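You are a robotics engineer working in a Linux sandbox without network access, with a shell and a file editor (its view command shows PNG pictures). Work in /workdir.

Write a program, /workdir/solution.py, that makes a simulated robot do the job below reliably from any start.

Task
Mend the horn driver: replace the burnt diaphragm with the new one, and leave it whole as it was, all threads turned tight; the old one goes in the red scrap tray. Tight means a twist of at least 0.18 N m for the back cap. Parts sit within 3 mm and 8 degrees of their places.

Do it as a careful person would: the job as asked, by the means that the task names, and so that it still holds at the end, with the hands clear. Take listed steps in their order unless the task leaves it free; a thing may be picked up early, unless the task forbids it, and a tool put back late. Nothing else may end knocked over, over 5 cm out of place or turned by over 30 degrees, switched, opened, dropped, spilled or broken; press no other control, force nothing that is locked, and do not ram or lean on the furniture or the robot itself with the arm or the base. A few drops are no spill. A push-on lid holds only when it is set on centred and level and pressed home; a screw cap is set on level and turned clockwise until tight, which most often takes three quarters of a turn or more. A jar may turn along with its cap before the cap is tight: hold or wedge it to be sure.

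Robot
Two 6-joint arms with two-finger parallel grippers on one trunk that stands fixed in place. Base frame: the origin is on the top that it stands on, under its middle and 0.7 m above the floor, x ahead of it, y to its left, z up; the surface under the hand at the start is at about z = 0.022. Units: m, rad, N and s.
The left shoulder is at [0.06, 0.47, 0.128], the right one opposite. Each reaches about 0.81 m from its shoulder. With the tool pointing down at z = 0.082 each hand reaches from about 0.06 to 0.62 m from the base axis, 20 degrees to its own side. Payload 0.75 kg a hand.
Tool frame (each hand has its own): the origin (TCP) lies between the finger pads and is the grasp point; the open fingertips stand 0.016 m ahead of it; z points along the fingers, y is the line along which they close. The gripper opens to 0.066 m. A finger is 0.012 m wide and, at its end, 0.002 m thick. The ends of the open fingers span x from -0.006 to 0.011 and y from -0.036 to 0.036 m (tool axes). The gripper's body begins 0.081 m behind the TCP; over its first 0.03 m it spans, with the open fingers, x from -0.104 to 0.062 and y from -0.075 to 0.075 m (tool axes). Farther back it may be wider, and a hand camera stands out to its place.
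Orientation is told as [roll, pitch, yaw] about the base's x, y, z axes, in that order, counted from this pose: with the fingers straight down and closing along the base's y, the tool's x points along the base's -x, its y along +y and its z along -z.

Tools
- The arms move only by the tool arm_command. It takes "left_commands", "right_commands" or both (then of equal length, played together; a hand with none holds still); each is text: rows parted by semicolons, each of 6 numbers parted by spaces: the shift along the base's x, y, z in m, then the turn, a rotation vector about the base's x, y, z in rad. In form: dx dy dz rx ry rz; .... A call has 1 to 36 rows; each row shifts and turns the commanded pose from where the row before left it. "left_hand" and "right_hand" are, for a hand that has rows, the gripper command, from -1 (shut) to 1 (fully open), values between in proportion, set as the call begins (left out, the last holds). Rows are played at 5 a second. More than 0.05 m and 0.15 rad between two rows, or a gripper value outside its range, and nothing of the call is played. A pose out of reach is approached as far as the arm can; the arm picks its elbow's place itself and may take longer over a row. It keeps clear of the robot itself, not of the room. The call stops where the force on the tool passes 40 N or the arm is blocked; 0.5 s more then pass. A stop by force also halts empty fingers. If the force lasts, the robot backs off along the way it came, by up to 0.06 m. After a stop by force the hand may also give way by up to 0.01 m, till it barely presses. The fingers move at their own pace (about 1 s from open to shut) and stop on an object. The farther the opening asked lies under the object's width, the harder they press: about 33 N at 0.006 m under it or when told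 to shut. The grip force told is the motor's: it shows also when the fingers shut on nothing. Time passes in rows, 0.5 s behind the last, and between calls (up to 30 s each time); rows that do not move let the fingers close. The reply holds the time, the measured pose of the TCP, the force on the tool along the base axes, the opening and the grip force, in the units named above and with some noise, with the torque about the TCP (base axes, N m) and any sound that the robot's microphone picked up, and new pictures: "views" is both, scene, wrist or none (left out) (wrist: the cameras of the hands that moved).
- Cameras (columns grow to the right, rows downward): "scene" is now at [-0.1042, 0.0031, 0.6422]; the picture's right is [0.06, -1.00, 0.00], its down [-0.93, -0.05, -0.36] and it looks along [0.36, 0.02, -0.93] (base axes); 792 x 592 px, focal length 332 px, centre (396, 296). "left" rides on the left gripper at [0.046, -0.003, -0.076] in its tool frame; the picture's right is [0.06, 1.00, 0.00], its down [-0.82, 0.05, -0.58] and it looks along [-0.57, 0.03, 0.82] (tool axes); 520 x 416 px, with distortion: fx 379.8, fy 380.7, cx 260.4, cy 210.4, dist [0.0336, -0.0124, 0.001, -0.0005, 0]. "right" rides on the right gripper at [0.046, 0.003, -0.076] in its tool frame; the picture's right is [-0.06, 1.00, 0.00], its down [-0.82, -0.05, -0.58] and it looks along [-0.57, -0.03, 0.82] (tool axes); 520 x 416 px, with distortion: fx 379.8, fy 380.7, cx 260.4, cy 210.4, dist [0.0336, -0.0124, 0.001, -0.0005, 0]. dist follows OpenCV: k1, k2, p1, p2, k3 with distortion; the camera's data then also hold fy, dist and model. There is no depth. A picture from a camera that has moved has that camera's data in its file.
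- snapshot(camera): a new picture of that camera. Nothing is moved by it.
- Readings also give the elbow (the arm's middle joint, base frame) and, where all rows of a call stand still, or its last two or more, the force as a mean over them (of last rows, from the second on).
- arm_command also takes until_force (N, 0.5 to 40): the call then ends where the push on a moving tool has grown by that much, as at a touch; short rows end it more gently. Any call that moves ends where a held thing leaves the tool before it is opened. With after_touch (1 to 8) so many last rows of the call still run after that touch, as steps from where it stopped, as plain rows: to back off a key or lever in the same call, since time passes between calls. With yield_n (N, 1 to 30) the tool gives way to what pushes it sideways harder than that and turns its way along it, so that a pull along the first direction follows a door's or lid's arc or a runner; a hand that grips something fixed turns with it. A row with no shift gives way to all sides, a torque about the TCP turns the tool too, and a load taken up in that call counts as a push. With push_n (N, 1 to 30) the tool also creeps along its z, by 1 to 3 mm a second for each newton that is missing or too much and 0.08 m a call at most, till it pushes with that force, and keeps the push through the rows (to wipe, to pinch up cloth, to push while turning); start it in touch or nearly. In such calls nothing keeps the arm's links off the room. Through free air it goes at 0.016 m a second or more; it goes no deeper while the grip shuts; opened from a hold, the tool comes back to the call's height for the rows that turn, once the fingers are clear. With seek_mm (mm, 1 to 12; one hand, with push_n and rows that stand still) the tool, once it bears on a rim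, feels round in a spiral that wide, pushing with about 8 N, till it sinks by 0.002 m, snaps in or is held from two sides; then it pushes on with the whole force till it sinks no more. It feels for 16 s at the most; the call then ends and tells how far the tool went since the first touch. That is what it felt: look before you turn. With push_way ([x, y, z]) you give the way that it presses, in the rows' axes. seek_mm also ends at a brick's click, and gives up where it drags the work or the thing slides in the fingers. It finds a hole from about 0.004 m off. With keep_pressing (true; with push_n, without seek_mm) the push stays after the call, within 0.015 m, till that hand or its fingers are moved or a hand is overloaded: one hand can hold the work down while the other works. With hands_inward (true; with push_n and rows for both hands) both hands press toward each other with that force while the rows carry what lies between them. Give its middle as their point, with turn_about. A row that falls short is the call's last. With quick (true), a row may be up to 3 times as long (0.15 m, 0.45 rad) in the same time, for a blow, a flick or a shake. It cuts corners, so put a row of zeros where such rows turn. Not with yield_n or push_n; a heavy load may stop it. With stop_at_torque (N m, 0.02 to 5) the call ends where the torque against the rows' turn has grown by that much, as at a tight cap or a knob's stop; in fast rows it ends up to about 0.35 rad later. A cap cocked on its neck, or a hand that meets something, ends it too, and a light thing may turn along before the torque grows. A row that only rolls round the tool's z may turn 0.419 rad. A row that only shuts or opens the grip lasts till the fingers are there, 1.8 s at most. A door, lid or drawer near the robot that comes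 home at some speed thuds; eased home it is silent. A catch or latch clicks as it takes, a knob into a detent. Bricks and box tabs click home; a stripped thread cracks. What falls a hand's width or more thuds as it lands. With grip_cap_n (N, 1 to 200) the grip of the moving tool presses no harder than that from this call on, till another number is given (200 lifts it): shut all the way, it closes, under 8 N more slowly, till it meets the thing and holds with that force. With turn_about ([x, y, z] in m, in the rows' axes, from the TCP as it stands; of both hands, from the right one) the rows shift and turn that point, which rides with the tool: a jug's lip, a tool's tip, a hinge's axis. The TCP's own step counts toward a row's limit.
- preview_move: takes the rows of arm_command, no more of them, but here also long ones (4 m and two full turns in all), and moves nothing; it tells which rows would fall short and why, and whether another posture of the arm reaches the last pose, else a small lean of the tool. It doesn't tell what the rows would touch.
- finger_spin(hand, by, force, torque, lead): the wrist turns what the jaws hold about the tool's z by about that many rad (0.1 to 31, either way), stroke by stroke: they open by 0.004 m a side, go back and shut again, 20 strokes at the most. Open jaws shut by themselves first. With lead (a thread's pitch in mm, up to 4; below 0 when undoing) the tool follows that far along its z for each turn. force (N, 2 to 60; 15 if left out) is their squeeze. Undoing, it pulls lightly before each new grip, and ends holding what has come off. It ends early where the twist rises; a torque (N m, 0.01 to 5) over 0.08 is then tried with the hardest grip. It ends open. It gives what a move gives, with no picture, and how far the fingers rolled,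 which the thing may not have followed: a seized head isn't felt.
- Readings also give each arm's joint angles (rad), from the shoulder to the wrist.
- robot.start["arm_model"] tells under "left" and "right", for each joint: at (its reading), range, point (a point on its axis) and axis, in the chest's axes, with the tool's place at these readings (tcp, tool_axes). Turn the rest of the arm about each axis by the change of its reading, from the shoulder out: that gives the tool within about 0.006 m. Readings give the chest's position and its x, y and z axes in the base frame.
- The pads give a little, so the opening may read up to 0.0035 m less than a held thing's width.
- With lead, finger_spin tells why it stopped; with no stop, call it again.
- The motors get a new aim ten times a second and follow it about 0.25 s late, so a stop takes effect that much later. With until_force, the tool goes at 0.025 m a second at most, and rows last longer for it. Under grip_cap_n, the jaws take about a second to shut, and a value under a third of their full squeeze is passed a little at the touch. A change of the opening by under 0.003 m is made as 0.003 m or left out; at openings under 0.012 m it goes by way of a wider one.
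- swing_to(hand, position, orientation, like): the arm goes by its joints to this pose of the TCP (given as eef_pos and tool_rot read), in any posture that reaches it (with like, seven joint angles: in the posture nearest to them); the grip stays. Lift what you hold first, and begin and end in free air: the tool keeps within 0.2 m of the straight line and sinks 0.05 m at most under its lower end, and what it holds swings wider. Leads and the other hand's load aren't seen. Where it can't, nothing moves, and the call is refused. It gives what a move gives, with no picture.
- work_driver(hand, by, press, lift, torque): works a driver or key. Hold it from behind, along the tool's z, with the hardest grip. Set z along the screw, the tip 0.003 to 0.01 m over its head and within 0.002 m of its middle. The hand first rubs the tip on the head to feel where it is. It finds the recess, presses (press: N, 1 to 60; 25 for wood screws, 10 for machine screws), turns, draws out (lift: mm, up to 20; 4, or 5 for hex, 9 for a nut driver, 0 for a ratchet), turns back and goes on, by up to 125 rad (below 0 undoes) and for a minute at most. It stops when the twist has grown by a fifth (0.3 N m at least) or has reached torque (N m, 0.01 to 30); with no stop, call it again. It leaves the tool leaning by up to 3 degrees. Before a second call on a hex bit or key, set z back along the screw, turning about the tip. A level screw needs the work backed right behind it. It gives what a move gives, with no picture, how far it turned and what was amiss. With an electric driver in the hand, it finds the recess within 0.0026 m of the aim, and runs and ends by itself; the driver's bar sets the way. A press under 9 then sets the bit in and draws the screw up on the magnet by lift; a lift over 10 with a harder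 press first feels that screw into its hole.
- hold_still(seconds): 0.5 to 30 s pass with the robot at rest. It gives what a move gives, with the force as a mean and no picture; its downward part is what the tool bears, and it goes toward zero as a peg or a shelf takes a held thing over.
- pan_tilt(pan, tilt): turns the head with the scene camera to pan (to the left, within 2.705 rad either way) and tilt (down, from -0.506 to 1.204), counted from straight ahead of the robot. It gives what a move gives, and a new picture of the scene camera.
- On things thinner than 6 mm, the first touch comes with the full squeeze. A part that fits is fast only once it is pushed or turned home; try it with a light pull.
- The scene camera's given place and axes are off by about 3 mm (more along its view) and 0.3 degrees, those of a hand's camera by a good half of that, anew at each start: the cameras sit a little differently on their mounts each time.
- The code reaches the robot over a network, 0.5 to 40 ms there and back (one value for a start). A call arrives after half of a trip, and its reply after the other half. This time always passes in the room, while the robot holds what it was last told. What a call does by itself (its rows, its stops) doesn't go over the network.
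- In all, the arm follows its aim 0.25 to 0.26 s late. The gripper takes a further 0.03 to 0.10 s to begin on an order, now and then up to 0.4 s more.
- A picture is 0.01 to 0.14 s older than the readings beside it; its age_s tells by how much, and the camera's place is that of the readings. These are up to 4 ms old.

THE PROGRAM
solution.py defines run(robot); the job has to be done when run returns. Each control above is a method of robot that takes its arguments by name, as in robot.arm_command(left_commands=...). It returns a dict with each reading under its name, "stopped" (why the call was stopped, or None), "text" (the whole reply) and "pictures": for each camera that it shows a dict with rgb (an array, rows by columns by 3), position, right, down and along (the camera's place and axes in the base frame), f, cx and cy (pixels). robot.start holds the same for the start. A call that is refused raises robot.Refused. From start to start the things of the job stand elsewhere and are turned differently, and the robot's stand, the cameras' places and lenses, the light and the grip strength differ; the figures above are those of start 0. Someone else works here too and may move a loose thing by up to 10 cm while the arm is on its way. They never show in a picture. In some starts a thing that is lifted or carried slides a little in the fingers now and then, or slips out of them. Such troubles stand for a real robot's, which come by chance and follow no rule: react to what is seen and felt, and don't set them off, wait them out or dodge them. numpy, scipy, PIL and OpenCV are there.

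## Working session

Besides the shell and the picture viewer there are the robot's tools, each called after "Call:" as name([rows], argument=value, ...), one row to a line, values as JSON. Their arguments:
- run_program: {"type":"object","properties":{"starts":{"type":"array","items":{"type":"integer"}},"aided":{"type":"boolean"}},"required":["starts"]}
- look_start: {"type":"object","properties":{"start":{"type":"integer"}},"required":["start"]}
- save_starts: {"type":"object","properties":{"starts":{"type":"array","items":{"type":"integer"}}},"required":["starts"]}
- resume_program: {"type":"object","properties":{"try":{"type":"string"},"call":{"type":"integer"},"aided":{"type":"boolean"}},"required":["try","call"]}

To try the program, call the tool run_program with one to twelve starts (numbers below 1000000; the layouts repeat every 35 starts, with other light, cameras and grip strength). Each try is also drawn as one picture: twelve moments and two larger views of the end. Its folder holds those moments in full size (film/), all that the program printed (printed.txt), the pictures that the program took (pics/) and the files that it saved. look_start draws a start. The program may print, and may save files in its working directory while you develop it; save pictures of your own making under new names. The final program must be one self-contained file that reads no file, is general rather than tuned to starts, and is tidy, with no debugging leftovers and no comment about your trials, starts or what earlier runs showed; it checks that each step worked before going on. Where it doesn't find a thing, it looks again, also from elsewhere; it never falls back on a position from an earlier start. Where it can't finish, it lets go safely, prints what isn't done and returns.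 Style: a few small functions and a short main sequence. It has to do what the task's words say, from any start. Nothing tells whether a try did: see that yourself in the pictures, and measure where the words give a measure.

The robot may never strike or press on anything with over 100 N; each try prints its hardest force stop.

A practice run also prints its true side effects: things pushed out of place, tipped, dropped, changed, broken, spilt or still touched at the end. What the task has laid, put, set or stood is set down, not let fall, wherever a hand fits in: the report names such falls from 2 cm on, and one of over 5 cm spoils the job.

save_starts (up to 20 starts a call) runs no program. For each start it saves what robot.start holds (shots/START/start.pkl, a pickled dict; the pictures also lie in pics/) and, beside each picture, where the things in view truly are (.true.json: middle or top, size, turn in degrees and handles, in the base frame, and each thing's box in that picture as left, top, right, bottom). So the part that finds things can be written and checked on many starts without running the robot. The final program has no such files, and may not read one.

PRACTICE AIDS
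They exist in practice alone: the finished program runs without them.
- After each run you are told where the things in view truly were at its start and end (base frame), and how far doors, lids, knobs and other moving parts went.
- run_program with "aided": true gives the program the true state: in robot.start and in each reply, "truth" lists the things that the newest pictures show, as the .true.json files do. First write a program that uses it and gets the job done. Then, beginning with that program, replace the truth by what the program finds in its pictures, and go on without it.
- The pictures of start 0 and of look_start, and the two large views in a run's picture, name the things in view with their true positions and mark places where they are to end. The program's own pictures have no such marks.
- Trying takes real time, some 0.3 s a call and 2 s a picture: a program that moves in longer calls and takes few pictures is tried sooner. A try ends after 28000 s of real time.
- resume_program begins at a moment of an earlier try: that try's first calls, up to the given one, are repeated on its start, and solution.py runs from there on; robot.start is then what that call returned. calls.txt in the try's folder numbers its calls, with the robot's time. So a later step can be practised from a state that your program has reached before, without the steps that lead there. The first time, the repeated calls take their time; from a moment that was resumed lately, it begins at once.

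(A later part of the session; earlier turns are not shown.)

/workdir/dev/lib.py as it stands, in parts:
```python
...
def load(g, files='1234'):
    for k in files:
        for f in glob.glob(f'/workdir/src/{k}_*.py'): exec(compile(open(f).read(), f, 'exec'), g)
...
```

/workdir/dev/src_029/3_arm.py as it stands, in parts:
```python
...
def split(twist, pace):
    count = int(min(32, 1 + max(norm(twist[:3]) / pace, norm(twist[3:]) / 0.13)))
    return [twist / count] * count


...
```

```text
truly, at the end (base frame, m): new diaphragm middle [0.141, 0.0, 0.059], turned -90.0 degrees; back cap middle [0.14, 0.0, 0.067], turned 4.0 degrees; burnt diaphragm middle [0.157, -0.179, 0.009], turned -142.0 degrees; scrap top [0.158, -0.178, 0.004], turned -81.0 degrees; radio tone knob middle [0.341, 0.206, 0.106], turned to 0.0 degrees (shut 0.0, open 270.0); radio tuning knob middle [0.341, 0.183, 0.106], turned to 0.0 degrees (shut 0.0, open 270.0); radio volume knob middle [0.341, 0.16, 0.106], turned to 0.0 degrees (shut 0.0, open 270.0); white parts tray middle [0.101, 0.219, 0.007], turned -80.0 degrees; red scrap tray middle [0.158, -0.178, 0.013], turned -81.0 degrees; black rubber strip middle [0.248, -0.299, 0.002], turned -89.0 degrees; pink repair ticket middle [0.29, -0.288, 0.001], its own corners [[0.301, -0.252, 0.0], [0.252, -0.287, 0.0], [0.279, -0.324, 0.0], [0.327, -0.289, 0.0]], 100% lying open; portable radio middle [0.365, 0.246, 0.057], turned -90.0 degrees; subwoofer cabinet middle [0.407, -0.323, 0.109], turned -54.0 degrees; blue cable hank middle [0.433, 0.306, 0.062], turned -90.0 degrees; amplifier board middle [0.356, 0.047, 0.066], turned -90.0 degrees; black speaker wire middle [0.409, -0.192, 0.024]
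truly, parts that move: radio volume knob turns from 0 (shut) to 270 (open) degrees: 0 at the start, 0 to 0 on the way, 0 at the end; radio tuning knob turns from 0 (shut) to 270 (open) degrees: 0 at the start, 0 to 0 on the way, 0 at the end; radio tone knob turns from 0 (shut) to 270 (open) degrees: 0 at the start, 0 to 0 on the way, 0 at the end; radio mode slider slides from 0 (shut) to 12 (open) mm: 0 at the start, 0 to 0 on the way, 0 at the end; right bench drawer slides from 0 (shut) to 280 (open) mm: 0 at the start, 0 to 0 on the way, 0 at the end; left bench drawer slides from 0 (shut) to 280 (open) mm: 0 at the start, 0 to 0 on the way, 0 at the end
Done: take the back cap off
Done: take the clamp ring off
Done: put the burnt diaphragm in the scrap tray
Done: fit the new diaphragm
Done: put the clamp ring back
Done: screw the back cap on tight

start 116: the program ran to its end; ended at 521 s after 359 calls; force stops 0; side effects: none; picture: runs/031_start116/film.png
truly, at the start (base frame, m): new diaphragm middle [0.137, 0.134, 0.01], turned -118.0 degrees; back cap middle [0.14, -0.05, 0.067], turned -90.0 degrees; scrap top [0.083, -0.227, 0.004], turned -76.0 degrees; radio volume knob middle [0.341, 0.11, 0.106], turned to 0.0 degrees (shut 0.0, open 270.0); radio tuning knob middle [0.341, 0.133, 0.106], turned to 0.0 degrees (shut 0.0, open 270.0); amplifier board middle [0.356, -0.003, 0.066], turned -90.0 degrees; radio tone knob middle [0.341, 0.156, 0.106], turned to 0.0 degrees (shut 0.0, open 270.0); blue amplifier lead middle [0.401, 0.009, 0.054]; three-inch woofer middle [0.399, -0.056, 0.067], turned -78.0 degrees; small transformer middle [0.468, -0.007, 0.063], turned -132.0 degrees; terminal tag middle [0.364, -0.082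, 0.051], turned -40.0 degrees; square speaker box middle [0.405, -0.047, 0.026], turned -90.0 degrees; short cream wire middle [0.409, -0.099, 0.051], turned -90.0 degrees; red crocodile clip middle [0.482, -0.046, 0.053], turned 118.0 degrees; portable radio middle [0.365, 0.196, 0.057], turned -90.0 degrees; small dusty driver middle [0.551, 0.061, 0.075], turned -130.0 degrees
truly, at the end (base frame, m): new diaphragm middle [0.14, -0.049, 0.059], turned -90.0 degrees; clamp ring middle [0.14, -0.05, 0.068], turned -90.0 degrees; back cap middle [0.14, -0.05, 0.067], turned -18.0 degrees; burnt diaphragm middle [0.084, -0.226, 0.009], turned -129.0 degrees; scrap top [0.083, -0.226, 0.004], turned -76.0 degrees; radio tone knob middle [0.341, 0.156, 0.106], turned to 0.0 degrees (shut 0.0, open 270.0); radio tuning knob middle [0.341, 0.133, 0.106], turned to 0.0 degrees (shut 0.0, open 270.0); white parts tray middle [0.124, 0.184, 0.007], turned -118.0 degrees; red scrap tray middle [0.083, -0.226, 0.013], turned -76.0 degrees; radio volume knob middle [0.341, 0.11, 0.106], turned to 0.0 degrees (shut 0.0, open 270.0); black rubber strip middle [0.248, -0.349, 0.002], turned -89.0 degrees; portable radio middle [0.365, 0.196, 0.057], turned -90.0 degrees; pink repair ticket middle [0.29, -0.338, 0.001], its own corners [[0.301, -0.302, 0.0], [0.252, -0.337, 0.0], [0.279, -0.374, 0.0], [0.327, -0.339, 0.0]], 100% lying open; subwoofer cabinet middle [0.407, -0.373, 0.109], turned -54.0 degrees; horn driver magnet middle [0.14, -0.05, 0.036], turned -90.0 degrees; blue cable hank middle [0.433, 0.256, 0.062], turned -90.0 degrees
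truly, parts that move: radio volume knob turns from 0 (shut) to 270 (open) degrees: 0 at the start, 0 to 0 on the way, 0 at the end; radio tuning knob turns from 0 (shut) to 270 (open) degrees: 0 at the start, 0 to 0 on the way, 0 at the end; radio tone knob turns from 0 (shut) to 270 (open) degrees: 0 at the start, 0 to 0 on the way, 0 at the end; left bench drawer slides from 0 (shut) to 280 (open) mm: 0 at the start, 0 to 0 on the way, 0 at the end; right bench drawer slides from 0 (shut) to 280 (open) mm: 0 at the start, 0 to 0 on the way, 0 at the end
Done: take the back cap off
Done: take the clamp ring off
Done: put the burnt diaphragm in the scrap tray
Done: fit the new diaphragm
Done: put the clamp ring back
Done: screw the back cap on tight

start 117: the program ran to its end; ended at 546 s after 373 calls; force stops 0; side effects: none; picture: runs/031_start117/film.png
truly, at the start (base frame, m): new diaphragm middle [0.155, 0.163, 0.01], turned -70.0 degrees; back cap middle [0.14, -0.05, 0.067], turned -90.0 degrees; scrap top [0.118, -0.224, 0.004], turned -57.0 degrees; radio volume knob middle [0.341, 0.11, 0.106], turned to 0.0 degrees (shut 0.0, open 270.0); radio tuning knob middle [0.341, 0.133, 0.106], turned to 0.0 degrees (shut 0.0, open 270.0); radio tone knob middle [0.341, 0.156, 0.106], turned to 0.0 degrees (shut 0.0, open 270.0); subwoofer cabinet middle [0.407, -0.373, 0.109], turned -54.0 degrees; amplifier board middle [0.356, -0.003, 0.066], turned -90.0 degrees; radio mode slider middle [0.34, 0.195, 0.104], slid to 0.0 (shut 0.0, open 0.012); blue amplifier lead middle [0.401, 0.009, 0.054]; three-inch woofer middle [0.399, -0.056, 0.067], turned -78.0 degrees; small transformer middle [0.468, -0.007, 0.063], turned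 -132.0 degrees; terminal tag middle [0.364, -0.082, 0.051], turned -40.0 degrees; portable radio middle [0.365, 0.196, 0.057], turned -90.0 degrees; square speaker box middle [0.405, -0.047, 0.026], turned -90.0 degrees; red crocodile clip middle [0.482, -0.046, 0.053], turned 118.0 degrees
truly, at the end (base frame, m): new diaphragm middle [0.14, -0.05, 0.059], turned -90.0 degrees; back cap middle [0.14, -0.05, 0.067], turned -11.0 degrees; burnt diaphragm middle [0.12, -0.225, 0.009], turned -135.0 degrees; scrap top [0.118, -0.224, 0.004], turned -57.0 degrees; radio tone knob middle [0.341, 0.156, 0.106], turned to 0.0 degrees (shut 0.0, open 270.0); radio tuning knob middle [0.341, 0.133, 0.106], turned to 0.0 degrees (shut 0.0, open 270.0); red scrap tray middle [0.118, -0.224, 0.013], turned -57.0 degrees; radio volume knob middle [0.341, 0.11, 0.106], turned to 0.0 degrees (shut 0.0, open 270.0); white parts tray middle [0.109, 0.187, 0.007], turned -70.0 degrees; black rubber strip middle [0.248, -0.349, 0.002], turned -89.0 degrees; portable radio middle [0.365, 0.196, 0.057], turned -90.0 degrees; pink repair ticket middle [0.29, -0.338, 0.001], its own corners [[0.301, -0.302, 0.0], [0.252, -0.337, 0.0], [0.279, -0.374, 0.0], [0.327, -0.339, 0.0]], 100% lying open; subwoofer cabinet middle [0.407, -0.373, 0.109], turned -54.0 degrees; blue cable hank middle [0.433, 0.256, 0.062], turned -90.0 degrees; horn driver magnet middle [0.14, -0.05, 0.036], turned -90.0 degrees; new four-inch woofer middle [0.31, 0.45, 0.024], turned -90.0 degrees
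truly, parts that move: radio volume knob turns from 0 (shut) to 270 (open) degrees: 0 at the start, 0 to 0 on the way, 0 at the end; radio tuning knob turns from 0 (shut) to 270 (open) degrees: 0 at the start, 0 to 0 on the way, 0 at the end; radio tone knob turns from 0 (shut) to 270 (open) degrees: 0 at the start, 0 to 0 on the way, 0 at the end; radio mode slider slides from 0 (shut) to 12 (open) mm: 0 at the start, 0 to 0 on the way, 0 at the end; right bench drawer slides from 0 (shut) to 280 (open) mm: 0 at the start, 0 to 0 on the way, 0 at the end; left bench drawer slides from 0 (shut) to 280 (open) mm: 0 at the start, 0 to 0 on the way, 0 at the end
Done: take the back cap off
Done: take the clamp ring off
Done: put the burnt diaphragm in the scrap tray
new diaphragm: the new diaphragm is not where it should be
Done: fit the new diaphragm
Done: put the clamp ring back
Done: screw the back cap on tight

start 118: the program ran to its end; ended at 587 s after 406 calls; force stops 0; side effects: none; picture: runs/031_start118/film.png
truly, at the start (base frame, m): new diaphragm middle [0.123, 0.144, 0.01], turned -94.0 degrees; back cap middle [0.14, -0.05, 0.067], turned -90.0 degrees; scrap top [0.066, -0.225, 0.004], turned -105.0 degrees; radio volume knob middle [0.341, 0.11, 0.106], turned to 0.0 degrees (shut 0.0, open 270.0); subwoofer cabinet middle [0.407, -0.373, 0.109], turned -54.0 degrees; radio tuning knob middle [0.341, 0.133, 0.106], turned to 0.0 degrees (shut 0.0, open 270.0); radio tone knob middle [0.341, 0.156, 0.106], turned to 0.0 degrees (shut 0.0, open 270.0); amplifier board middle [0.356, -0.003, 0.066], turned -90.0 degrees; blue amplifier lead middle [0.401, 0.009, 0.054]; radio mode slider middle [0.34, 0.195, 0.104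], slid to 0.0 (shut 0.0, open 0.012); three-inch woofer middle [0.399, -0.056, 0.067], turned -78.0 degrees; small transformer middle [0.468, -0.007, 0.063], turned -132.0 degrees; red speaker wire middle [0.409, -0.246, 0.024]; black speaker wire middle [0.409, -0.242, 0.024]; terminal tag middle [0.364, -0.082, 0.051], turned -40.0 degrees; square speaker box middle [0.405, -0.047, 0.026], turned -90.0 degrees
truly, at the end (base frame, m): new diaphragm middle [0.14, -0.05, 0.059], turned -90.0 degrees; back cap middle [0.14, -0.05, 0.067], turned -12.0 degrees; burnt diaphragm middle [0.067, -0.225, 0.009], turned -124.0 degrees; scrap top [0.066, -0.225, 0.004], turned -105.0 degrees; radio tone knob middle [0.341, 0.156, 0.106], turned to 0.0 degrees (shut 0.0, open 270.0); radio tuning knob middle [0.341, 0.133, 0.106], turned to 0.0 degrees (shut 0.0, open 270.0); radio volume knob middle [0.341, 0.11, 0.106], turned to 0.0 degrees (shut 0.0, open 270.0); white parts tray middle [0.091, 0.184, 0.007], turned -94.0 degrees; red scrap tray middle [0.066, -0.225, 0.013], turned -105.0 degrees; black rubber strip middle [0.248, -0.349, 0.002], turned -89.0 degrees; portable radio middle [0.365, 0.196, 0.057], turned -90.0 degrees; pink repair ticket middle [0.29, -0.338, 0.001], its own corners [[0.301, -0.302, 0.0], [0.252, -0.337, 0.0], [0.279, -0.374, 0.0], [0.327, -0.339, 0.0]], 100% lying open; subwoofer cabinet middle [0.407, -0.373, 0.109], turned -54.0 degrees; blue cable hank middle [0.433, 0.256, 0.062], turned -90.0 degrees; horn driver magnet middle [0.14, -0.05, 0.036], turned -90.0 degrees; new four-inch woofer middle [0.31, 0.45, 0.024], turned -90.0 degrees
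truly, parts that move: radio volume knob turns from 0 (shut) to 270 (open) degrees: 0 at the start, 0 to 0 on the way, 0 at the end; radio tuning knob turns from 0 (shut) to 270 (open) degrees: 0 at the start, 0 to 0 on the way, 0 at the end; radio tone knob turns from 0 (shut) to 270 (open) degrees: 0 at the start, 0 to 0 on the way, 0 at the end; radio mode slider slides from 0 (shut) to 12 (open) mm: 0 at the start, 0 to 0 on the way, 0 at the end; right bench drawer slides from 0 (shut) to 280 (open) mm: 0 at the start, 0 to 0 on the way, 0 at the end; left bench drawer slides from 0 (shut) to 280 (open) mm: 0 at the start, 0 to 0 on the way, 0 at the end
Done: take the back cap off
Done: take the clamp ring off
Done: put the burnt diaphragm in the scrap tray
Done: fit the new diaphragm
Done: put the clamp ring back
back cap: the back cap is not where it should be
Done: screw the back cap on tight

start 119: the program ran to its end; ended at 572 s after 400 calls; force stops 0; side effects: none; picture: runs/031_start119/film.png
truly, at the start (base frame, m): new diaphragm middle [0.103, 0.152, 0.01], turned -105.0 degrees; back cap middle [0.14, 0.0, 0.067], turned -90.0 degrees; scrap top [0.064, -0.138, 0.004], turned -89.0 degrees; radio volume knob middle [0.341, 0.16, 0.106], turned to 0.0 degrees (shut 0.0, open 270.0); radio tuning knob middle [0.341, 0.183, 0.106], turned to 0.0 degrees (shut 0.0, open 270.0); radio tone knob middle [0.341, 0.206, 0.106], turned to 0.0 degrees (shut 0.0, open 270.0); radio mode slider middle [0.34, 0.245, 0.104], slid to 0.0 (shut 0.0, open 0.012); amplifier board middle [0.356, 0.047, 0.066], turned -90.0 degrees; portable radio middle [0.365, 0.246, 0.057], turned -90.0 degrees; blue amplifier lead middle [0.401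, 0.059, 0.054]; terminal tag middle [0.364, -0.032, 0.051], turned -40.0 degrees; blue cable hank middle [0.433, 0.306, 0.062], turned -90.0 degrees; short cream wire middle [0.409, -0.049, 0.051], turned -90.0 degrees; three-inch woofer middle [0.399, -0.006, 0.067], turned -78.0 degrees; small transformer middle [0.468, 0.043, 0.063], turned -132.0 degrees; black speaker wire middle [0.409, -0.192, 0.024]
truly, at the end (base frame, m): new diaphragm middle [0.14, 0.0, 0.059], turned -91.0 degrees; back cap middle [0.14, 0.0, 0.067], turned 1.0 degrees; burnt diaphragm middle [0.062, -0.137, 0.009], turned -103.0 degrees; scrap top [0.064, -0.138, 0.004], turned -89.0 degrees; radio tone knob middle [0.341, 0.206, 0.106], turned to 0.0 degrees (shut 0.0, open 270.0); radio tuning knob middle [0.341, 0.183, 0.106], turned to 0.0 degrees (shut 0.0, open 270.0); radio volume knob middle [0.341, 0.16, 0.106], turned to 0.0 degrees (shut 0.0, open 270.0); black rubber strip middle [0.248, -0.299, 0.002], turned -89.0 degrees; white parts tray middle [0.079, 0.198, 0.007], turned -105.0 degrees; pink repair ticket middle [0.29, -0.288, 0.001], its own corners [[0.301, -0.252, 0.0], [0.252, -0.287, 0.0], [0.279, -0.324, 0.0], [0.327, -0.289, 0.0]], 100% lying open; portable radio middle [0.365, 0.246, 0.057], turned -90.0 degrees; subwoofer cabinet middle [0.407, -0.323, 0.109], turned -54.0 degrees; red scrap tray middle [0.064, -0.138, 0.013], turned -89.0 degrees; blue cable hank middle [0.433, 0.306, 0.062], turned -90.0 degrees; amplifier board middle [0.356, 0.047, 0.066], turned -90.0 degrees; black speaker wire middle [0.409, -0.192, 0.024]
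truly, parts that move: radio volume knob turns from 0 (shut) to 270 (open) degrees: 0 at the start, 0 to 0 on the way, 0 at the end; radio tuning knob turns from 0 (shut) to 270 (open) degrees: 0 at the start, 0 to 0 on the way, 0 at the end; radio tone knob turns from 0 (shut) to 270 (open) degrees: 0 at the start, 0 to 0 on the way, 0 at the end; radio mode slider slides from 0 (shut) to 12 (open) mm: 0 at the start, 0 to 0 on the way, 0 at the end; right bench drawer slides from 0 (shut) to 280 (open) mm: 0 at the start, 0 to 0 on the way, 0 at the end; left bench drawer slides from 0 (shut) to 280 (open) mm: 0 at the start, 0 to 0 on the way, 0 at the end
Done: take the back cap off
Done: take the clamp ring off
Done: put the burnt diaphragm in the scrap tray
Done: fit the new diaphragm
Done: put the clamp ring back
Done: screw the back cap on tight

start 120: the program ran to its end; ended at 552 s after 382 calls; force stops 0; side effects: none; picture: runs/031_start120/film.png
truly, at the start (base frame, m): new diaphragm middle [0.12, 0.14, 0.01], turned -107.0 degrees; back cap middle [0.14, -0.05, 0.067], turned -90.0 degrees; scrap top [0.127, -0.22, 0.004], turned -123.0 degrees; radio volume knob middle [0.341, 0.11, 0.106], turned to 0.0 degrees (shut 0.0, open 270.0); radio tuning knob middle [0.341, 0.133, 0.106], turned to 0.0 degrees (shut 0.0, open 270.0); radio tone knob middle [0.341, 0.156, 0.106], turned to 0.0 degrees (shut 0.0, open 270.0); amplifier board middle [0.356, -0.003, 0.066], turned -90.0 degrees; blue amplifier lead middle [0.401, 0.009, 0.054]; three-inch woofer middle [0.399, -0.056, 0.067], turned -78.0 degrees; small transformer middle [0.468, -0.007, 0.063], turned -132.0 degrees; subwoofer cabinet middle [0.407,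 -0.373, 0.109], turned -54.0 degrees; terminal tag middle [0.364, -0.082, 0.051], turned -40.0 degrees; square speaker box middle [0.405, -0.047, 0.026], turned -90.0 degrees; short cream wire middle [0.409, -0.099, 0.051], turned -90.0 degrees; red crocodile clip middle [0.482, -0.046, 0.053], turned 118.0 degrees; portable radio middle [0.365, 0.196, 0.057], turned -90.0 degrees
truly, at the end (base frame, m): new diaphragm middle [0.14, -0.05, 0.059], turned -90.0 degrees; clamp ring middle [0.14, -0.05, 0.068], turned -90.0 degrees; back cap middle [0.14, -0.05, 0.067], turned -28.0 degrees; burnt diaphragm middle [0.127, -0.219, 0.009], turned -137.0 degrees; scrap top [0.127, -0.22, 0.004], turned -123.0 degrees; radio tone knob middle [0.341, 0.156, 0.106], turned to 0.0 degrees (shut 0.0, open 270.0); radio tuning knob middle [0.341, 0.133, 0.106], turned to 0.0 degrees (shut 0.0, open 270.0); red scrap tray middle [0.127, -0.22, 0.013], turned -123.0 degrees; radio volume knob middle [0.341, 0.11, 0.106], turned to 0.0 degrees (shut 0.0, open 270.0); white parts tray middle [0.098, 0.186, 0.007], turned -107.0 degrees; black rubber strip middle [0.248, -0.349, 0.002], turned -89.0 degrees; portable radio middle [0.365, 0.196, 0.057], turned -90.0 degrees; pink repair ticket middle [0.29, -0.338, 0.001], its own corners [[0.301, -0.302, 0.0], [0.252, -0.337, 0.0], [0.279, -0.374, 0.0], [0.327, -0.339, 0.0]], 100% lying open; subwoofer cabinet middle [0.407, -0.373, 0.109], turned -54.0 degrees; blue cable hank middle [0.433, 0.256, 0.062], turned -90.0 degrees; horn driver magnet middle [0.14, -0.05, 0.036], turned -90.0 degrees
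truly, parts that move: radio volume knob turns from 0 (shut) to 270 (open) degrees: 0 at the start, 0 to 0 on the way, 0 at the end; radio tuning knob turns from 0 (shut) to 270 (open) degrees: 0 at the start, 0 to 0 on the way, 0 at the end; radio tone knob turns from 0 (shut) to 270 (open) degrees: 0 at the start, 0 to 0 on the way, 0 at the end; right bench drawer slides from 0 (shut) to 280 (open) mm: 0 at the start, 0 to 0 on the way, 0 at the end; left bench drawer slides from 0 (shut) to 280 (open) mm: 0 at the start, 0 to 0 on the way, 0 at the end
Done: take the back cap off
Done: take the clamp ring off
Done: put the burnt diaphragm in the scrap tray
Done: fit the new diaphragm
Done: put the clamp ring back
back cap: the back cap is not where it should be
Done: screw the back cap on tight

start 121: the program ran to its end; ended at 521 s after 363 calls; force stops 0; side effects: none; picture: runs/031_start121/film.png
truly, at the start (base frame, m): new diaphragm middle [0.195, 0.101, 0.01], turned -97.0 degrees; back cap middle [0.14, -0.05, 0.067], turned -90.0 degrees; scrap top [0.141, -0.249, 0.004], turned -85.0 degrees; subwoofer cabinet middle [0.407, -0.373, 0.109], turned -54.0 degrees; radio volume knob middle [0.341, 0.11, 0.106], turned to 0.0 degrees (shut 0.0, open 270.0); amplifier board middle [0.356, -0.003, 0.066], turned -90.0 degrees; radio tuning knob middle [0.341, 0.133, 0.106], turned to 0.0 degrees (shut 0.0, open 270.0); three-inch woofer middle [0.399, -0.056, 0.067], turned -78.0 degrees; radio tone knob middle [0.341, 0.156, 0.106], turned to 0.0 degrees (shut 0.0, open 270.0); blue amplifier lead middle [0.401, 0.009, 0.054]; terminal tag middle [0.364, -0.082, 0.051], turned -40.0 degrees; square speaker box middle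 [0.405, -0.047, 0.026], turned -90.0 degrees; small transformer middle [0.468, -0.007, 0.063], turned -132.0 degrees; horn driver magnet middle [0.14, -0.05, 0.036], turned -90.0 degrees; red crocodile clip middle [0.482, -0.046, 0.053], turned 118.0 degrees; white crocodile clip middle [0.483, -0.071, 0.053], turned -82.0 degrees
truly, at the end (base frame, m): new diaphragm middle [0.14, -0.05, 0.059], turned -90.0 degrees; clamp ring middle [0.14, -0.05, 0.068], turned -90.0 degrees; back cap middle [0.14, -0.05, 0.067], turned 0.0 degrees; burnt diaphragm middle [0.141, -0.249, 0.009], turned -141.0 degrees; scrap top [0.141, -0.249, 0.004], turned -85.0 degrees; radio tone knob middle [0.341, 0.156, 0.106], turned to 0.0 degrees (shut 0.0, open 270.0); radio tuning knob middle [0.341, 0.133, 0.106], turned to 0.0 degrees (shut 0.0, open 270.0); red scrap tray middle [0.141, -0.249, 0.013], turned -85.0 degrees; radio volume knob middle [0.341, 0.11, 0.106], turned to 0.0 degrees (shut 0.0, open 270.0); white parts tray middle [0.165, 0.143, 0.007], turned -97.0 degrees; black rubber strip middle [0.248, -0.349, 0.002], turned -89.0 degrees; portable radio middle [0.365, 0.196, 0.057], turned -90.0 degrees; pink repair ticket middle [0.29, -0.338, 0.001], its own corners [[0.301, -0.302, 0.0], [0.252, -0.337, 0.0], [0.279, -0.374, 0.0], [0.327, -0.339, 0.0]], 100% lying open; subwoofer cabinet middle [0.407, -0.373, 0.109], turned -54.0 degrees; blue cable hank middle [0.433, 0.256, 0.062], turned -90.0 degrees; horn driver magnet middle [0.14, -0.05, 0.036], turned -90.0 degrees
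truly, parts that move: radio volume knob turns from 0 (shut) to 270 (open) degrees: 0 at the start, 0 to 0 on the way, 0 at the end; radio tuning knob turns from 0 (shut) to 270 (open) degrees: 0 at the start, 0 to 0 on the way, 0 at the end; radio tone knob turns from 0 (shut) to 270 (open) degrees: 0 at the start, 0 to 0 on the way, 0 at the end; right bench drawer slides from 0 (shut) to 280 (open) mm: 0 at the start, 0 to 0 on the way, 0 at the end; left bench drawer slides from 0 (shut) to 280 (open) mm: 0 at the start, 0 to 0 on the way, 0 at the end
Done: take the back cap off
Done: take the clamp ring off
Done: put the burnt diaphragm in the scrap tray
Done: fit the new diaphragm
Done: put the clamp ring back
Done: screw the back cap on tight

start 122: the program ran to its end; ended at 547 s after 386 calls; force stops 0; side effects: none; picture: runs/031_start122/film.png
truly, at the start (base frame, m): new diaphragm middle [0.11, 0.187, 0.01], turned -108.0 degrees; back cap middle [0.14, 0.0, 0.067], turned -90.0 degrees; scrap top [0.077, -0.145, 0.004], turned -100.0 degrees; radio tuning knob middle [0.341, 0.183, 0.106], turned to 0.0 degrees (shut 0.0, open 270.0); radio volume knob middle [0.341, 0.16, 0.106], turned to 0.0 degrees (shut 0.0, open 270.0); radio tone knob middle [0.341, 0.206, 0.106], turned to 0.0 degrees (shut 0.0, open 270.0); radio mode slider middle [0.34, 0.245, 0.104], slid to 0.0 (shut 0.0, open 0.012); terminal tag middle [0.364, -0.032, 0.051], turned -40.0 degrees; three-inch woofer middle [0.399, -0.006, 0.067], turned -78.0 degrees; short cream wire middle [0.409, -0.049, 0.051], turned -90.0 degrees; portable radio middle [0.365, 0.246, 0.057], turned -90.0 degrees; black speaker wire middle [0.409, -0.192, 0.024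]; amplifier board middle [0.356, 0.047, 0.066], turned -90.0 degrees; red speaker wire middle [0.409, -0.196, 0.024]; square speaker box middle [0.405, 0.003, 0.026], turned -90.0 degrees; white crocodile clip middle [0.483, -0.021, 0.053], turned -82.0 degrees
truly, at the end (base frame, m): new diaphragm middle [0.14, 0.0, 0.059], turned -90.0 degrees; back cap middle [0.14, 0.0, 0.067], turned -6.0 degrees; burnt diaphragm middle [0.076, -0.143, 0.009], turned -105.0 degrees; scrap top [0.077, -0.145, 0.004], turned -100.0 degrees; radio tone knob middle [0.341, 0.206, 0.106], turned to 0.0 degrees (shut 0.0, open 270.0); radio tuning knob middle [0.341, 0.183, 0.106], turned to 0.0 degrees (shut 0.0, open 270.0); radio volume knob middle [0.341, 0.16, 0.106], turned to 0.0 degrees (shut 0.0, open 270.0); black rubber strip middle [0.248, -0.299, 0.002], turned -89.0 degrees; white parts tray middle [0.089, 0.234, 0.007], turned -108.0 degrees; pink repair ticket middle [0.29, -0.288, 0.001], its own corners [[0.301, -0.252, 0.0], [0.252, -0.287, 0.0], [0.279, -0.324, 0.0], [0.327, -0.289, 0.0]], 100% lying open; portable radio middle [0.365, 0.246, 0.057], turned -90.0 degrees; subwoofer cabinet middle [0.407, -0.323, 0.109], turned -54.0 degrees; red scrap tray middle [0.077, -0.145, 0.013], turned -100.0 degrees; blue cable hank middle [0.433, 0.306, 0.062], turned -90.0 degrees; amplifier board middle [0.356, 0.047, 0.066], turned -90.0 degrees; black speaker wire middle [0.409, -0.192, 0.024]
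truly, parts that move: radio tuning knob turns from 0 (shut) to 270 (open) degrees: 0 at the start, 0 to 0 on the way, 0 at the end; radio volume knob turns from 0 (shut) to 270 (open) degrees: 0 at the start, 0 to 0 on the way, 0 at the end; radio tone knob turns from 0 (shut) to 270 (open) degrees: 0 at the start, 0 to 0 on the way, 0 at the end; radio mode slider slides from 0 (shut) to 12 (open) mm: 0 at the start, 0 to 0 on the way, 0 at the end; right bench drawer slides from 0 (shut) to 280 (open) mm: 0 at the start, 0 to 0 on the way, 0 at the end; left bench drawer slides from 0 (shut) to 280 (open) mm: 0 at the start, 0 to 0 on the way, 0 at the end
Done: take the back cap off
Done: take the clamp ring off
Done: put the burnt diaphragm in the scrap tray
Done: fit the new diaphragm
Done: put the clamp ring back
Done: screw the back cap on tight

start 123: the program ran to its end; ended at 523 s after 366 calls; force stops 0; side effects: none; picture: runs/031_start123/film.png
truly, at the start (base frame, m): new diaphragm middle [0.174, 0.149, 0.01], turned -97.0 degrees; back cap middle [0.14, -0.05, 0.067], turned -90.0 degrees; scrap top [0.111, -0.265, 0.004], turned -84.0 degrees; radio volume knob middle [0.341, 0.11, 0.106], turned to 0.0 degrees (shut 0.0, open 270.0); radio tuning knob middle [0.341, 0.133, 0.106], turned to 0.0 degrees (shut 0.0, open 270.0); amplifier board middle [0.356, -0.003, 0.066], turned -90.0 degrees; radio tone knob middle [0.341, 0.156, 0.106], turned to 0.0 degrees (shut 0.0, open 270.0); blue amplifier lead middle [0.401, 0.009, 0.054]; three-inch woofer middle [0.399, -0.056, 0.067], turned -78.0 degrees; small transformer middle [0.468, -0.007, 0.063], turned -132.0 degrees; terminal tag middle [0.364, -0.082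, 0.051], turned -40.0 degrees; square speaker box middle [0.405, -0.047, 0.026], turned -90.0 degrees; red crocodile clip middle [0.482, -0.046, 0.053], turned 118.0 degrees; portable radio middle [0.365, 0.196, 0.057], turned -90.0 degrees; small dusty driver middle [0.551, 0.061, 0.075], turned -130.0 degrees; round lamp plate middle [0.549, -0.023, 0.068], turned -90.0 degrees
truly, at the end (base frame, m): new diaphragm middle [0.14, -0.05, 0.059], turned -90.0 degrees; clamp ring middle [0.14, -0.05, 0.068], turned -90.0 degrees; back cap middle [0.14, -0.05, 0.067], turned -12.0 degrees; burnt diaphragm middle [0.111, -0.265, 0.009], turned -136.0 degrees; scrap top [0.111, -0.265, 0.004], turned -84.0 degrees; radio tone knob middle [0.341, 0.156, 0.106], turned to 0.0 degrees (shut 0.0, open 270.0); radio tuning knob middle [0.341, 0.133, 0.106], turned to 0.0 degrees (shut 0.0, open 270.0); red scrap tray middle [0.111, -0.265, 0.013], turned -84.0 degrees; white parts tray middle [0.143, 0.191, 0.007], turned -97.0 degrees; radio volume knob middle [0.341, 0.11, 0.106], turned to 0.0 degrees (shut 0.0, open 270.0); black rubber strip middle [0.248, -0.349, 0.002], turned -89.0 degrees; portable radio middle [0.365, 0.196, 0.057], turned -90.0 degrees; pink repair ticket middle [0.29, -0.338, 0.001], its own corners [[0.301, -0.302, 0.0], [0.253, -0.337, 0.0], [0.279, -0.374, 0.0], [0.327, -0.339, 0.0]], 100% lying open; subwoofer cabinet middle [0.407, -0.373, 0.109], turned -54.0 degrees; horn driver magnet middle [0.14, -0.05, 0.036], turned -90.0 degrees; blue cable hank middle [0.433, 0.256, 0.062], turned -90.0 degrees
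truly, parts that move: radio volume knob turns from 0 (shut) to 270 (open) degrees: 0 at the start, 0 to 0 on the way, 0 at the end; radio tuning knob turns from 0 (shut) to 270 (open) degrees: 0 at the start, 0 to 0 on the way, 0 at the end; radio tone knob turns from 0 (shut) to 270 (open) degrees: 0 at the start, 0 to 0 on the way, 0 at the end; right bench drawer slides from 0 (shut) to 280 (open) mm: 0 at the start, 0 to 0 on the way, 0 at the end; left bench drawer slides from 0 (shut) to 280 (open) mm: 0 at the start, 0 to 0 on the way, 0 at the end
back cap: stopped in row 13 (left hand): the arm was blocked; the commanded pose is now the measured one
Done: take the back cap off
Done: take the clamp ring off
Done: put the burnt diaphragm in the scrap tray
new diaphragm: stopped in row 13 (left hand): the arm was blocked; the commanded pose is now the measured one
Done: fit the new diaphragm
Done: put the clamp ring back
Done: screw the back cap on tight
```

```bash
cd /workdir; head -12 runs/031_start123/log.txt | cut -c1-330; grep -n -B4 -A6 "arm was blocked" runs/031_start123/log.txt | tail -24 | cut -c1-300; for d in runs/031_start*; do echo -n "${d##*start}: "; grep -E "Mz" $d/log.txt | tail -9 | awk '{for(i=1;i<=NF;i++) if($i=="Mz") if($(i+1)>m) m=$(i+1)} END{print m}'; done | tr '\n' ' '
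```

```text
## survey
1 1s l d[-0.1 0.0 51.7 -0.2 0.3 0.3] -> [352.5 29.8 210.1] [20.8 -33.1] -0.005 F 0.2 -1.2 -0.1 Mz -0.03 w 0.066 0.1  left hand out of reach, approached as far as the arm can: row 2 (row 2: the arm is stretched; short by 0.004 m and 0.0 rad)
      T new diaphragm [0.174, 0.149, 0.01] -97.0 0
      T back cap [0.14, -0.05, 0.067] -90.0 0
2 5s l d[-182.5 230.2 49.9 -42.4 9.5 -1565.2] -> [291.9 48.7 340.1] [-31.9 188.8] -1.487 F -1.9 3.1 -4.6 Mz -0.02 w 0.066 0.1 stopped in row 13 (left hand): the arm was blocked; the commanded pose is now the measured one stops so far: 1 stopped in row 13 (left hand): the arm was blocked; the commanded pose is now the measured on
!! TROUBLE stopped in row 13 (left hand): the arm was blocked; the commanded pose is now the measured one
## survey
3 6s l d[-121.9 211.3 -80.1 191.2 24.0 -85.0] -> [292.0 48.5 339.8] [-31.9 186.8] -1.486 F -1.6 3.6 -4.5 Mz -0.05 w 0.066 0.0  left hand out of reach, approached as far as the arm can: row 1 (row 1: joint 3, 5 at its end (1 is at the shoulder); short by 0.023 m and 0.017 rad) stops so far: 1
4 7s l d[-0.3 2.9 6.3 -10.7 -7.5 2.3] -> [292.6 48.1 341.9] [-31.5 191.7] -1.48 F 0.1 -0.2 -3.5 Mz -0.04 w 0.066 0.0  stops so far: 1
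5 10s r d[-104.3 56.4 -78.8 13.4 -0.8 1568.7] -> [171.7 -260.7 260.7] [15.0 4.9] 1.562 F 1.6 2.9 2.2 Mz -0.02 w 0.066 0.0  stops so far: 1
      T horn driver magnet [0.14, -0.05, 0.036] -90.0 0
6 10s r d[1.2 1.8 -1.3 -8.1 6.1 -2.8] -> [171.8 -260.4 260.6] [14.0 2.9] 1.562 F 0.3 0.4 2.5 Mz -0.01 w 0.066 0.1  stops so far: 1
2-1 1s l d[-0.1 0.0 51.7 -0.2 0.3 0.3] -> [352.5 29.8 210.1] [20.8 -33.1] -0.005 F 0.2 -1.2 -0.1 Mz -0.03 w 0.066 0.1  left hand out of reach, approached as far as the arm can: row 2 (row 2: the arm is stretched; short by 0.004 m and 0.0 rad)
3-      T new diaphragm [0.174, 0.149, 0.01] -97.0 0
4-      T back cap [0.14, -0.05, 0.067] -90.0 0
5:2 5s l d[-182.5 230.2 49.9 -42.4 9.5 -1565.2] -> [291.9 48.7 340.1] [-31.9 188.8] -1.487 F -1.9 3.1 -4.6 Mz -0.02 w 0.066 0.1 stopped in row 13 (left hand): the arm was blocked; the commanded pose is now the measured one stops so far: 1 stopped in row 13 (left hand): the arm was blocked; the comma
6:!! TROUBLE stopped in row 13 (left hand): the arm was blocked; the commanded pose is now the measured one
7-## survey
8-3 6s l d[-121.9 211.3 -80.1 191.2 24.0 -85.0] -> [292.0 48.5 339.8] [-31.9 186.8] -1.486 F -1.6 3.6 -4.5 Mz -0.05 w 0.066 0.0  left hand out of reach, approached as far as the arm can: row 1 (row 1: joint 3, 5 at its end (1 is at the shoulder); short by 0.023 m and 0.017 rad) stops so far: 1
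9-4 7s l d[-0.3 2.9 6.3 -10.7 -7.5 2.3] -> [292.6 48.1 341.9] [-31.5 191.7] -1.48 F 0.1 -0.2 -3.5 Mz -0.04 w 0.066 0.0  stops so far: 1
10-5 10s r d[-104.3 56.4 -78.8 13.4 -0.8 1568.7] -> [171.7 -260.7 260.7] [15.0 4.9] 1.562 F 1.6 2.9 2.2 Mz -0.02 w 0.066 0.0  stops so far: 1
11-      T horn driver magnet [0.14, -0.05, 0.036] -90.0 0
12-6 10s r d[1.2 1.8 -1.3 -8.1 6.1 -2.8] -> [171.8 -260.4 260.6] [14.0 2.9] 1.562 F 0.3 0.4 2.5 Mz -0.01 w 0.066 0.1  stops so far: 1
--
254-153 226s r d[-1.3 -2.1 1.9 10.8 -7.3 2.9] -> [171.0 -267.8 258.2] [4.2 34.8] 1.508 F -0.4 1.3 -0.8 Mz 0.0 w 0.0655 0.1  stops so far: 1
255-   GRIP -3.14 -3.14 0 1.0075
256-154 227s l d[-111.5 90.0 -227.2 258.1 -151.2 -1656.1] -> [289.4 67.7 379.6] [-84.9 254.6] -1.478 F 0.0 -0.1 -0.2 Mz 0.03 w 0.066 0.0  left hand out of reach, approached as far as the arm can: row 1 (row 1: joint 5 at its end (1 is at the shoulder); short by 0.02 m and 0.122 rad) stops so far: 1
257-155 228s l d[-0.7 3.3 6.1 -10.8 -7.2 4.3] -> [289.7 67.1 378.7] [-80.7 252.2] -1.478 F -0.5 1.3 -5.2 Mz -0.04 w 0.066 0.1  stops so far: 1
258:156 231s l d[-112.2 88.9 -289.6 260.9 -151.4 -1660.1] -> [252.2 -19.6 128.5] [133.1 -191.1] -3.032 F -0.7 4.1 -1.2 Mz -0.02 w 0.066 0.1 stopped in row 13 (left hand): the arm was blocked; the commanded pose is now the measured one stops so far: 2 stopped in row 13 (left hand): the arm was blocke
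259:!! TROUBLE stopped in row 13 (left hand): the arm was blocked; the commanded pose is now the measured one
260-## free_hand
261-157 233s l d[0.0 0.0 0.0 0.0 0.0 0.0] hand=1.00 -> [252.2 -19.6 128.4] [133.1 -191.1] -3.032 F -0.9 3.3 -1.1 Mz -0.02 w 0.066 0.0  stops so far: 2
262-## regain new diaphragm
263-## survey
264-158 234s l d[0.0 0.0 31.6 -2.3 4.3 4.6] -> [252.5 -20.0 140.4] [128.2 -177.8] -3.031 F -0.6 -0.4 -1.6 Mz 0.04 w 0.066 0.0  left hand out of reach, approached as far as the arm can: row 4 (row 4: the arm is stretched; short by 0.004 m and 0.0 rad) stops so far: 2
265-159 237s l d[-82.5 280.0 119.6 -50.7 -236.7 1464.3] -> [171.5 257.7 272.4] [-16.2 -15.8] -1.581 F 1.6 -2.6 2.4 Mz 0.0 w 0.066 0.0  stops so far: 2
112: 0.37 113: 0.4 114: 0.43 115: 0.48 116: 0.41 117: 0.47 118: 0.35 119: 0.5 120: 0.34 121: 0.48 122: 0.49 123: 0.37 
```

View /workdir/runs/031_start123/film.png

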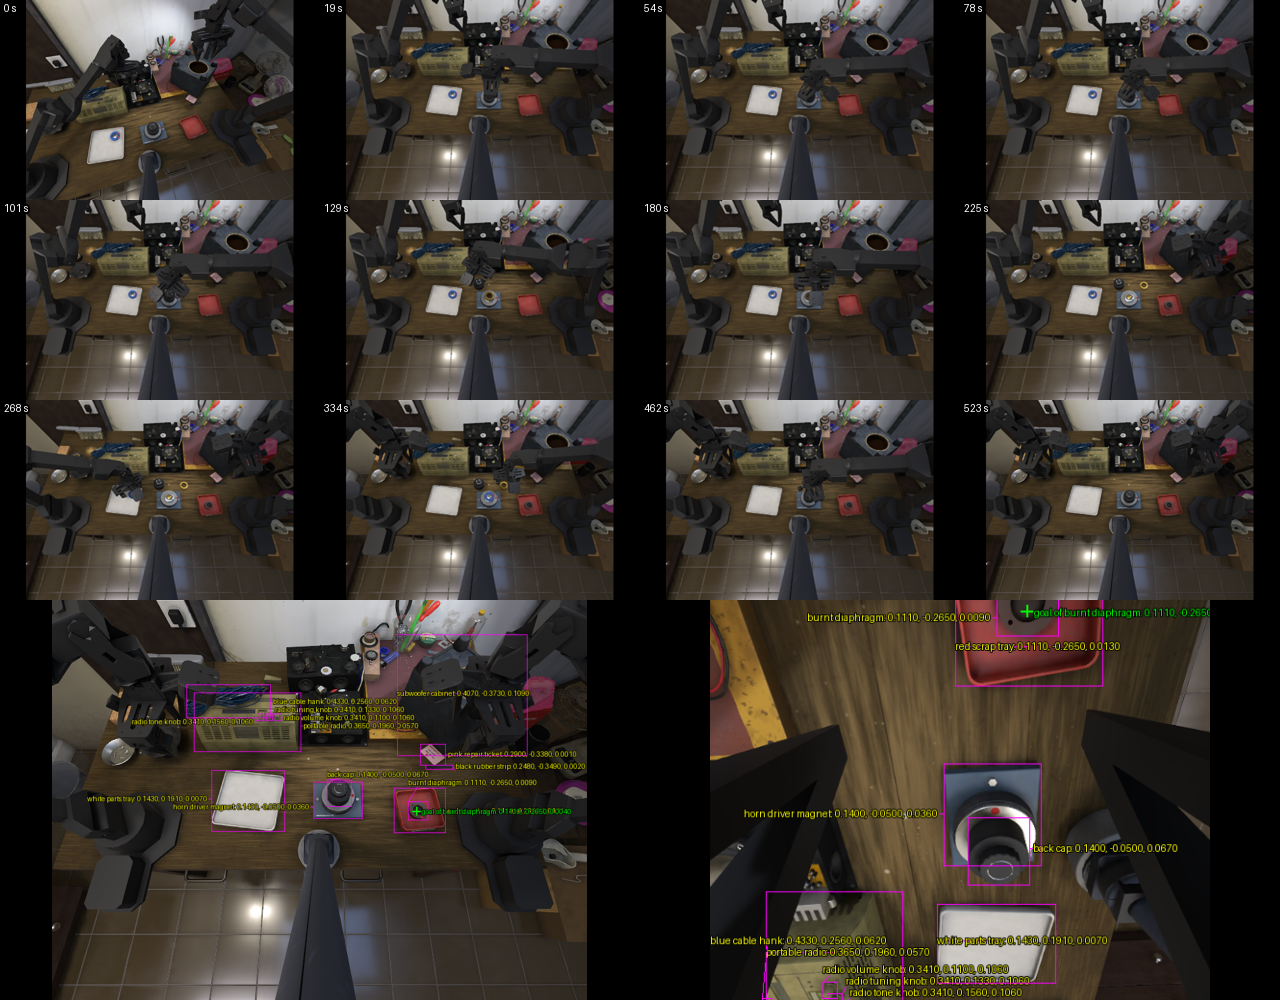

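```bash
cd /workdir; python - <<'EOF'
import pickle,numpy as np,glob
np.set_printoptions(suppress=True,precision=3,linewidth=200)
m,rec=pickle.load(open('runs/031_start123/rec.pkl','rb'))
print(np.array(m['left']['at'])); print(np.array(m['left']['range']).T); print(np.array(m['left']['point']), m['left']['tcp'])
for n,name,kw,o in rec:
    if n in (1,2,3,4,154,155,156,158,159,160): print(n,np.array(o['left_joint angles']),np.array(o['left_eef_pos']),np.array(o['left_elbow']))
print()
rows=[]
for f in sorted(glob.glob('shots/*/start.pkl'),key=lambda f:int(f.split('/')[1])):
    s=pickle.load(open(f,'rb')); rows.append(np.r_[int(f.split('/')[1]),s['left_eef_pos'],s['left_joint angles'][3],s['right_eef_pos'],s['right_joint angles'][3]])
rows=np.array(rows); print(len(rows)); print(rows.min(0)); print(rows.max(0)); print(rows[np.argsort(rows[:,4])[:8]])
EOF
grep -l "out of reach" runs/0[23]*/log.txt | wc -l; grep -h "out of reach" runs/0[23]*/log.txt | awk '{print ($1<8?"early":"late"), $3}' | sort | uniq -c; grep -c "out of reach" runs/031*/log.txt
```

```text
[0.984 0.901 0.    0.183 0.    2.104 0.978]
[[-3.054 -1.815  0.     0.035 -3.054 -1.833 -3.054]
 [ 3.054  1.222  0.     3.107  3.054  2.199  3.054]]
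[[ 0.06   0.47  -0.048]
 [ 0.06   0.47   0.   ]
 [ 0.06   0.47   0.   ]
 [ 0.211  0.243  0.14 ]
 [ 0.308  0.096  0.233]
 [ 0.357  0.022  0.28 ]
 [ 0.355  0.026  0.175]] [0.3522, 0.0302, 0.0804]
1 [0.984 0.897 0.    0.185 0.    2.1   0.977] [0.352 0.03  0.21 ] [0.21  0.244 0.269]
2 [ 1.04   0.71   0.     0.04   0.084  2.21  -0.389] [0.292 0.049 0.34 ] [0.182 0.262 0.317]
3 [ 1.04   0.71   0.     0.042  0.084  2.21  -0.389] [0.292 0.049 0.34 ] [0.182 0.263 0.317]
4 [ 1.038  0.675  0.     0.105  0.084  2.176 -0.387] [0.293 0.048 0.342] [0.179 0.268 0.325]
154 [ 1.026  0.6    0.     0.094  0.073  2.18  -0.394] [0.289 0.068 0.38 ] [0.173 0.283 0.342]
155 [ 1.026  0.588  0.     0.126  0.072  2.166 -0.396] [0.29  0.067 0.379] [0.172 0.285 0.344]
156 [ 1.178  1.133  0.     0.021  0.061  2.217 -1.836] [ 0.252 -0.02   0.129] [0.174 0.196 0.201]
158 [ 1.178  1.031  0.     0.185  0.058  2.14  -1.838] [ 0.253 -0.02   0.14 ] [0.17  0.204 0.231]
159 [ 1.105 -0.379  0.     1.805 -0.023  1.724 -0.482] [0.172 0.258 0.272] [0.035 0.52  0.429]
160 [ 1.105 -0.382  0.     1.806 -0.021  1.724 -0.48 ] [0.171 0.259 0.273] [0.035 0.52  0.429]

35
[ 0.     0.283 -0.004  0.203  0.19   0.274 -0.423  0.225  1.073]
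[34.     0.397  0.471  0.274  1.733  0.419 -0.105  0.35   1.745]
[[21.     0.288 -0.004  0.222  0.19   0.407 -0.38   0.257  1.463]
 [15.     0.351  0.033  0.225  0.262  0.343 -0.301  0.29   1.45 ]
 [23.     0.351  0.033  0.227  0.267  0.308 -0.283  0.292  1.506]
 [18.     0.351  0.034  0.225  0.286  0.274 -0.224  0.33   1.281]
 [ 4.     0.288  0.023  0.259  0.372  0.312 -0.341  0.253  1.745]
 [16.     0.288  0.001  0.224  0.405  0.319 -0.359  0.261  1.723]
 [30.     0.289  0.003  0.225  0.452  0.351 -0.286  0.227  1.623]
 [ 9.     0.288  0.004  0.224  0.463  0.33  -0.373  0.255  1.731]]
11
      8 early l
     13 late l
      4 late r
runs/031_start112/log.txt:0
runs/031_start113/log.txt:0
runs/031_start114/log.txt:0
runs/031_start115/log.txt:0
runs/031_start116/log.txt:1
runs/031_start117/log.txt:0
runs/031_start118/log.txt:1
runs/031_start119/log.txt:0
runs/031_start120/log.txt:1
runs/031_start121/log.txt:0
runs/031_start122/log.txt:0
runs/031_start123/log.txt:9
```

```bash
cd /workdir; grep "out of reach" runs/0[23]*/log.txt | grep -v start123 | sed -E 's/runs.//; s/.log.txt//; s/ F .*out of reach, approached as far as the arm can//' | cut -c1-230; grep -A1 "out of reach" runs/031_start1{16,18,20}/log.txt | cut -c1-260 | grep -v "out of"
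```

```text
021_start25:1 2s l d[0.0 0.0 35.1 0.0 0.0 0.0] -> [348.7 46.5 243.2] [11.9 -17.1] -0.005: row 7 (row 7: the arm is stretched; short by 0.006 m and 0.0 rad)
022_start41:1 2s l d[0.0 0.0 35.8 0.1 -0.1 -0.3] -> [348.7 53.7 250.2] [17.9 -23.1] -0.004: row 9 (row 9: the arm is stretched; short by 0.004 m and 0.0 rad)
023_start30:41 68s l d[17.4 -75.2 0.5 -1925.6 -256.0 295.7] -> [201.7 73.2 158.6] [-257.6 774.7] -1.445: row 13 (row 13: the arm can't take that pose from this posture; short by 0.005 m and 0.105 rad)
023_start30:43 70s l d[3.1 -18.4 -84.9 -462.2 -54.9 65.6] -> [202.6 72.3 165.0] [-266.7 788.3] -1.442: row 1 (row 1: the arm can't take that pose from this posture; short by 0.021 m and 0.105 rad)
023_start30:45 72s l d[3.4 -17.9 -102.1 -436.0 -47.7 63.0] -> [201.6 72.6 170.9] [-268.2 799.2] -1.455: row 2 (row 2: the arm can't take that pose from this posture; short by 0.004 m and 0.017 rad)
023_start30:46 72s l d[-4.1 18.3 101.3 0.0 0.0 0.0] -> [203.0 73.1 171.3] [-268.5 800.0] -1.45: row 1 (row 1: the arm can't take that pose from this posture; short by 0.006 m and 0.0 rad)
027_start28:450 686s l d[0.4 0.2 -25.5 8.4 5.8 -1.5] -> [135.1 -49.1 78.9] [-274.7 114.0] 2.738: row 8 (row 8: the arm would meet the robot's body; short by 0.003 m and 0.0 rad)
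027_start28:452 687s l d[0.1 0.2 -11.3 14.0 12.7 6.0] -> [135.1 -49.0 78.5] [-275.5 112.2] 2.738: row 1 (row 1: the arm would meet the robot's body; short by 0.009 m and 0.017 rad)
029_start0:1 2s l d[0.0 0.0 35.4 0.0 0.0 0.0] -> [350.1 44.7 238.4] [13.9 -24.0] -0.003: row 6 (row 6: the arm is stretched; short by 0.005 m and 0.0 rad)
029_start10:700 1104s r d[0.0 0.0 0.0 0.0 0.0 0.0] hand=1.00 -> [230.3 -52.6 44.2] [-777.9 -302.9] 0.243: row 1 (row 1: the arm can't take that pose from this posture; short by 0.0 m and 0.052 rad)
029_start10:806 1279s r d[0.0 0.0 0.0 0.0 0.0 0.0] hand=1.00 -> [229.3 -52.4 44.9] [-775.5 -318.7] 0.267: row 1 (row 1: the arm can't take that pose from this posture; short by 0.0 m and 0.07 rad)
029_start10:853 1358s r d[0.0 0.0 0.0 0.0 0.0 0.0] hand=1.00 -> [229.6 -52.6 44.5] [-771.3 -315.6] 0.29: row 1 (row 1: the arm can't take that pose from this posture; short by 0.0 m and 0.07 rad)
029_start20:914 1430s r d[0.0 0.0 0.0 0.0 0.0 0.0] hand=1.00 -> [142.6 -53.6 92.5] [-15.0 21.3] 0.538: row 1 (row 1: the arm can't take that pose from this posture; short by 0.0 m and 0.052 rad)
031_start116:1 1s l d[0.0 0.0 35.2 0.0 0.0 0.0] -> [350.3 38.1 229.9] [11.9 -17.1] -0.005: row 4 (row 4: the arm is stretched; short by 0.004 m and 0.0 rad)
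031_start118:1 2s l d[0.0 0.0 36.0 0.0 0.0 0.0] -> [348.9 46.4 242.2] [13.9 -19.1] -0.007: row 7 (row 7: the arm is stretched; short by 0.006 m and 0.0 rad)
031_start120:1 2s l d[0.0 0.0 35.8 0.0 0.0 0.0] -> [350.0 43.0 238.5] [10.9 -17.1] -0.005: row 6 (row 6: the arm is stretched; short by 0.005 m and 0.0 rad)
runs/031_start116/log.txt-      T new diaphragm [0.137, 0.134, 0.01] -118.0 0
--
runs/031_start118/log.txt-      T new diaphragm [0.123, 0.144, 0.01] -94.0 0
--
runs/031_start120/log.txt-      T new diaphragm [0.12, 0.14, 0.01] -107.0 0
```

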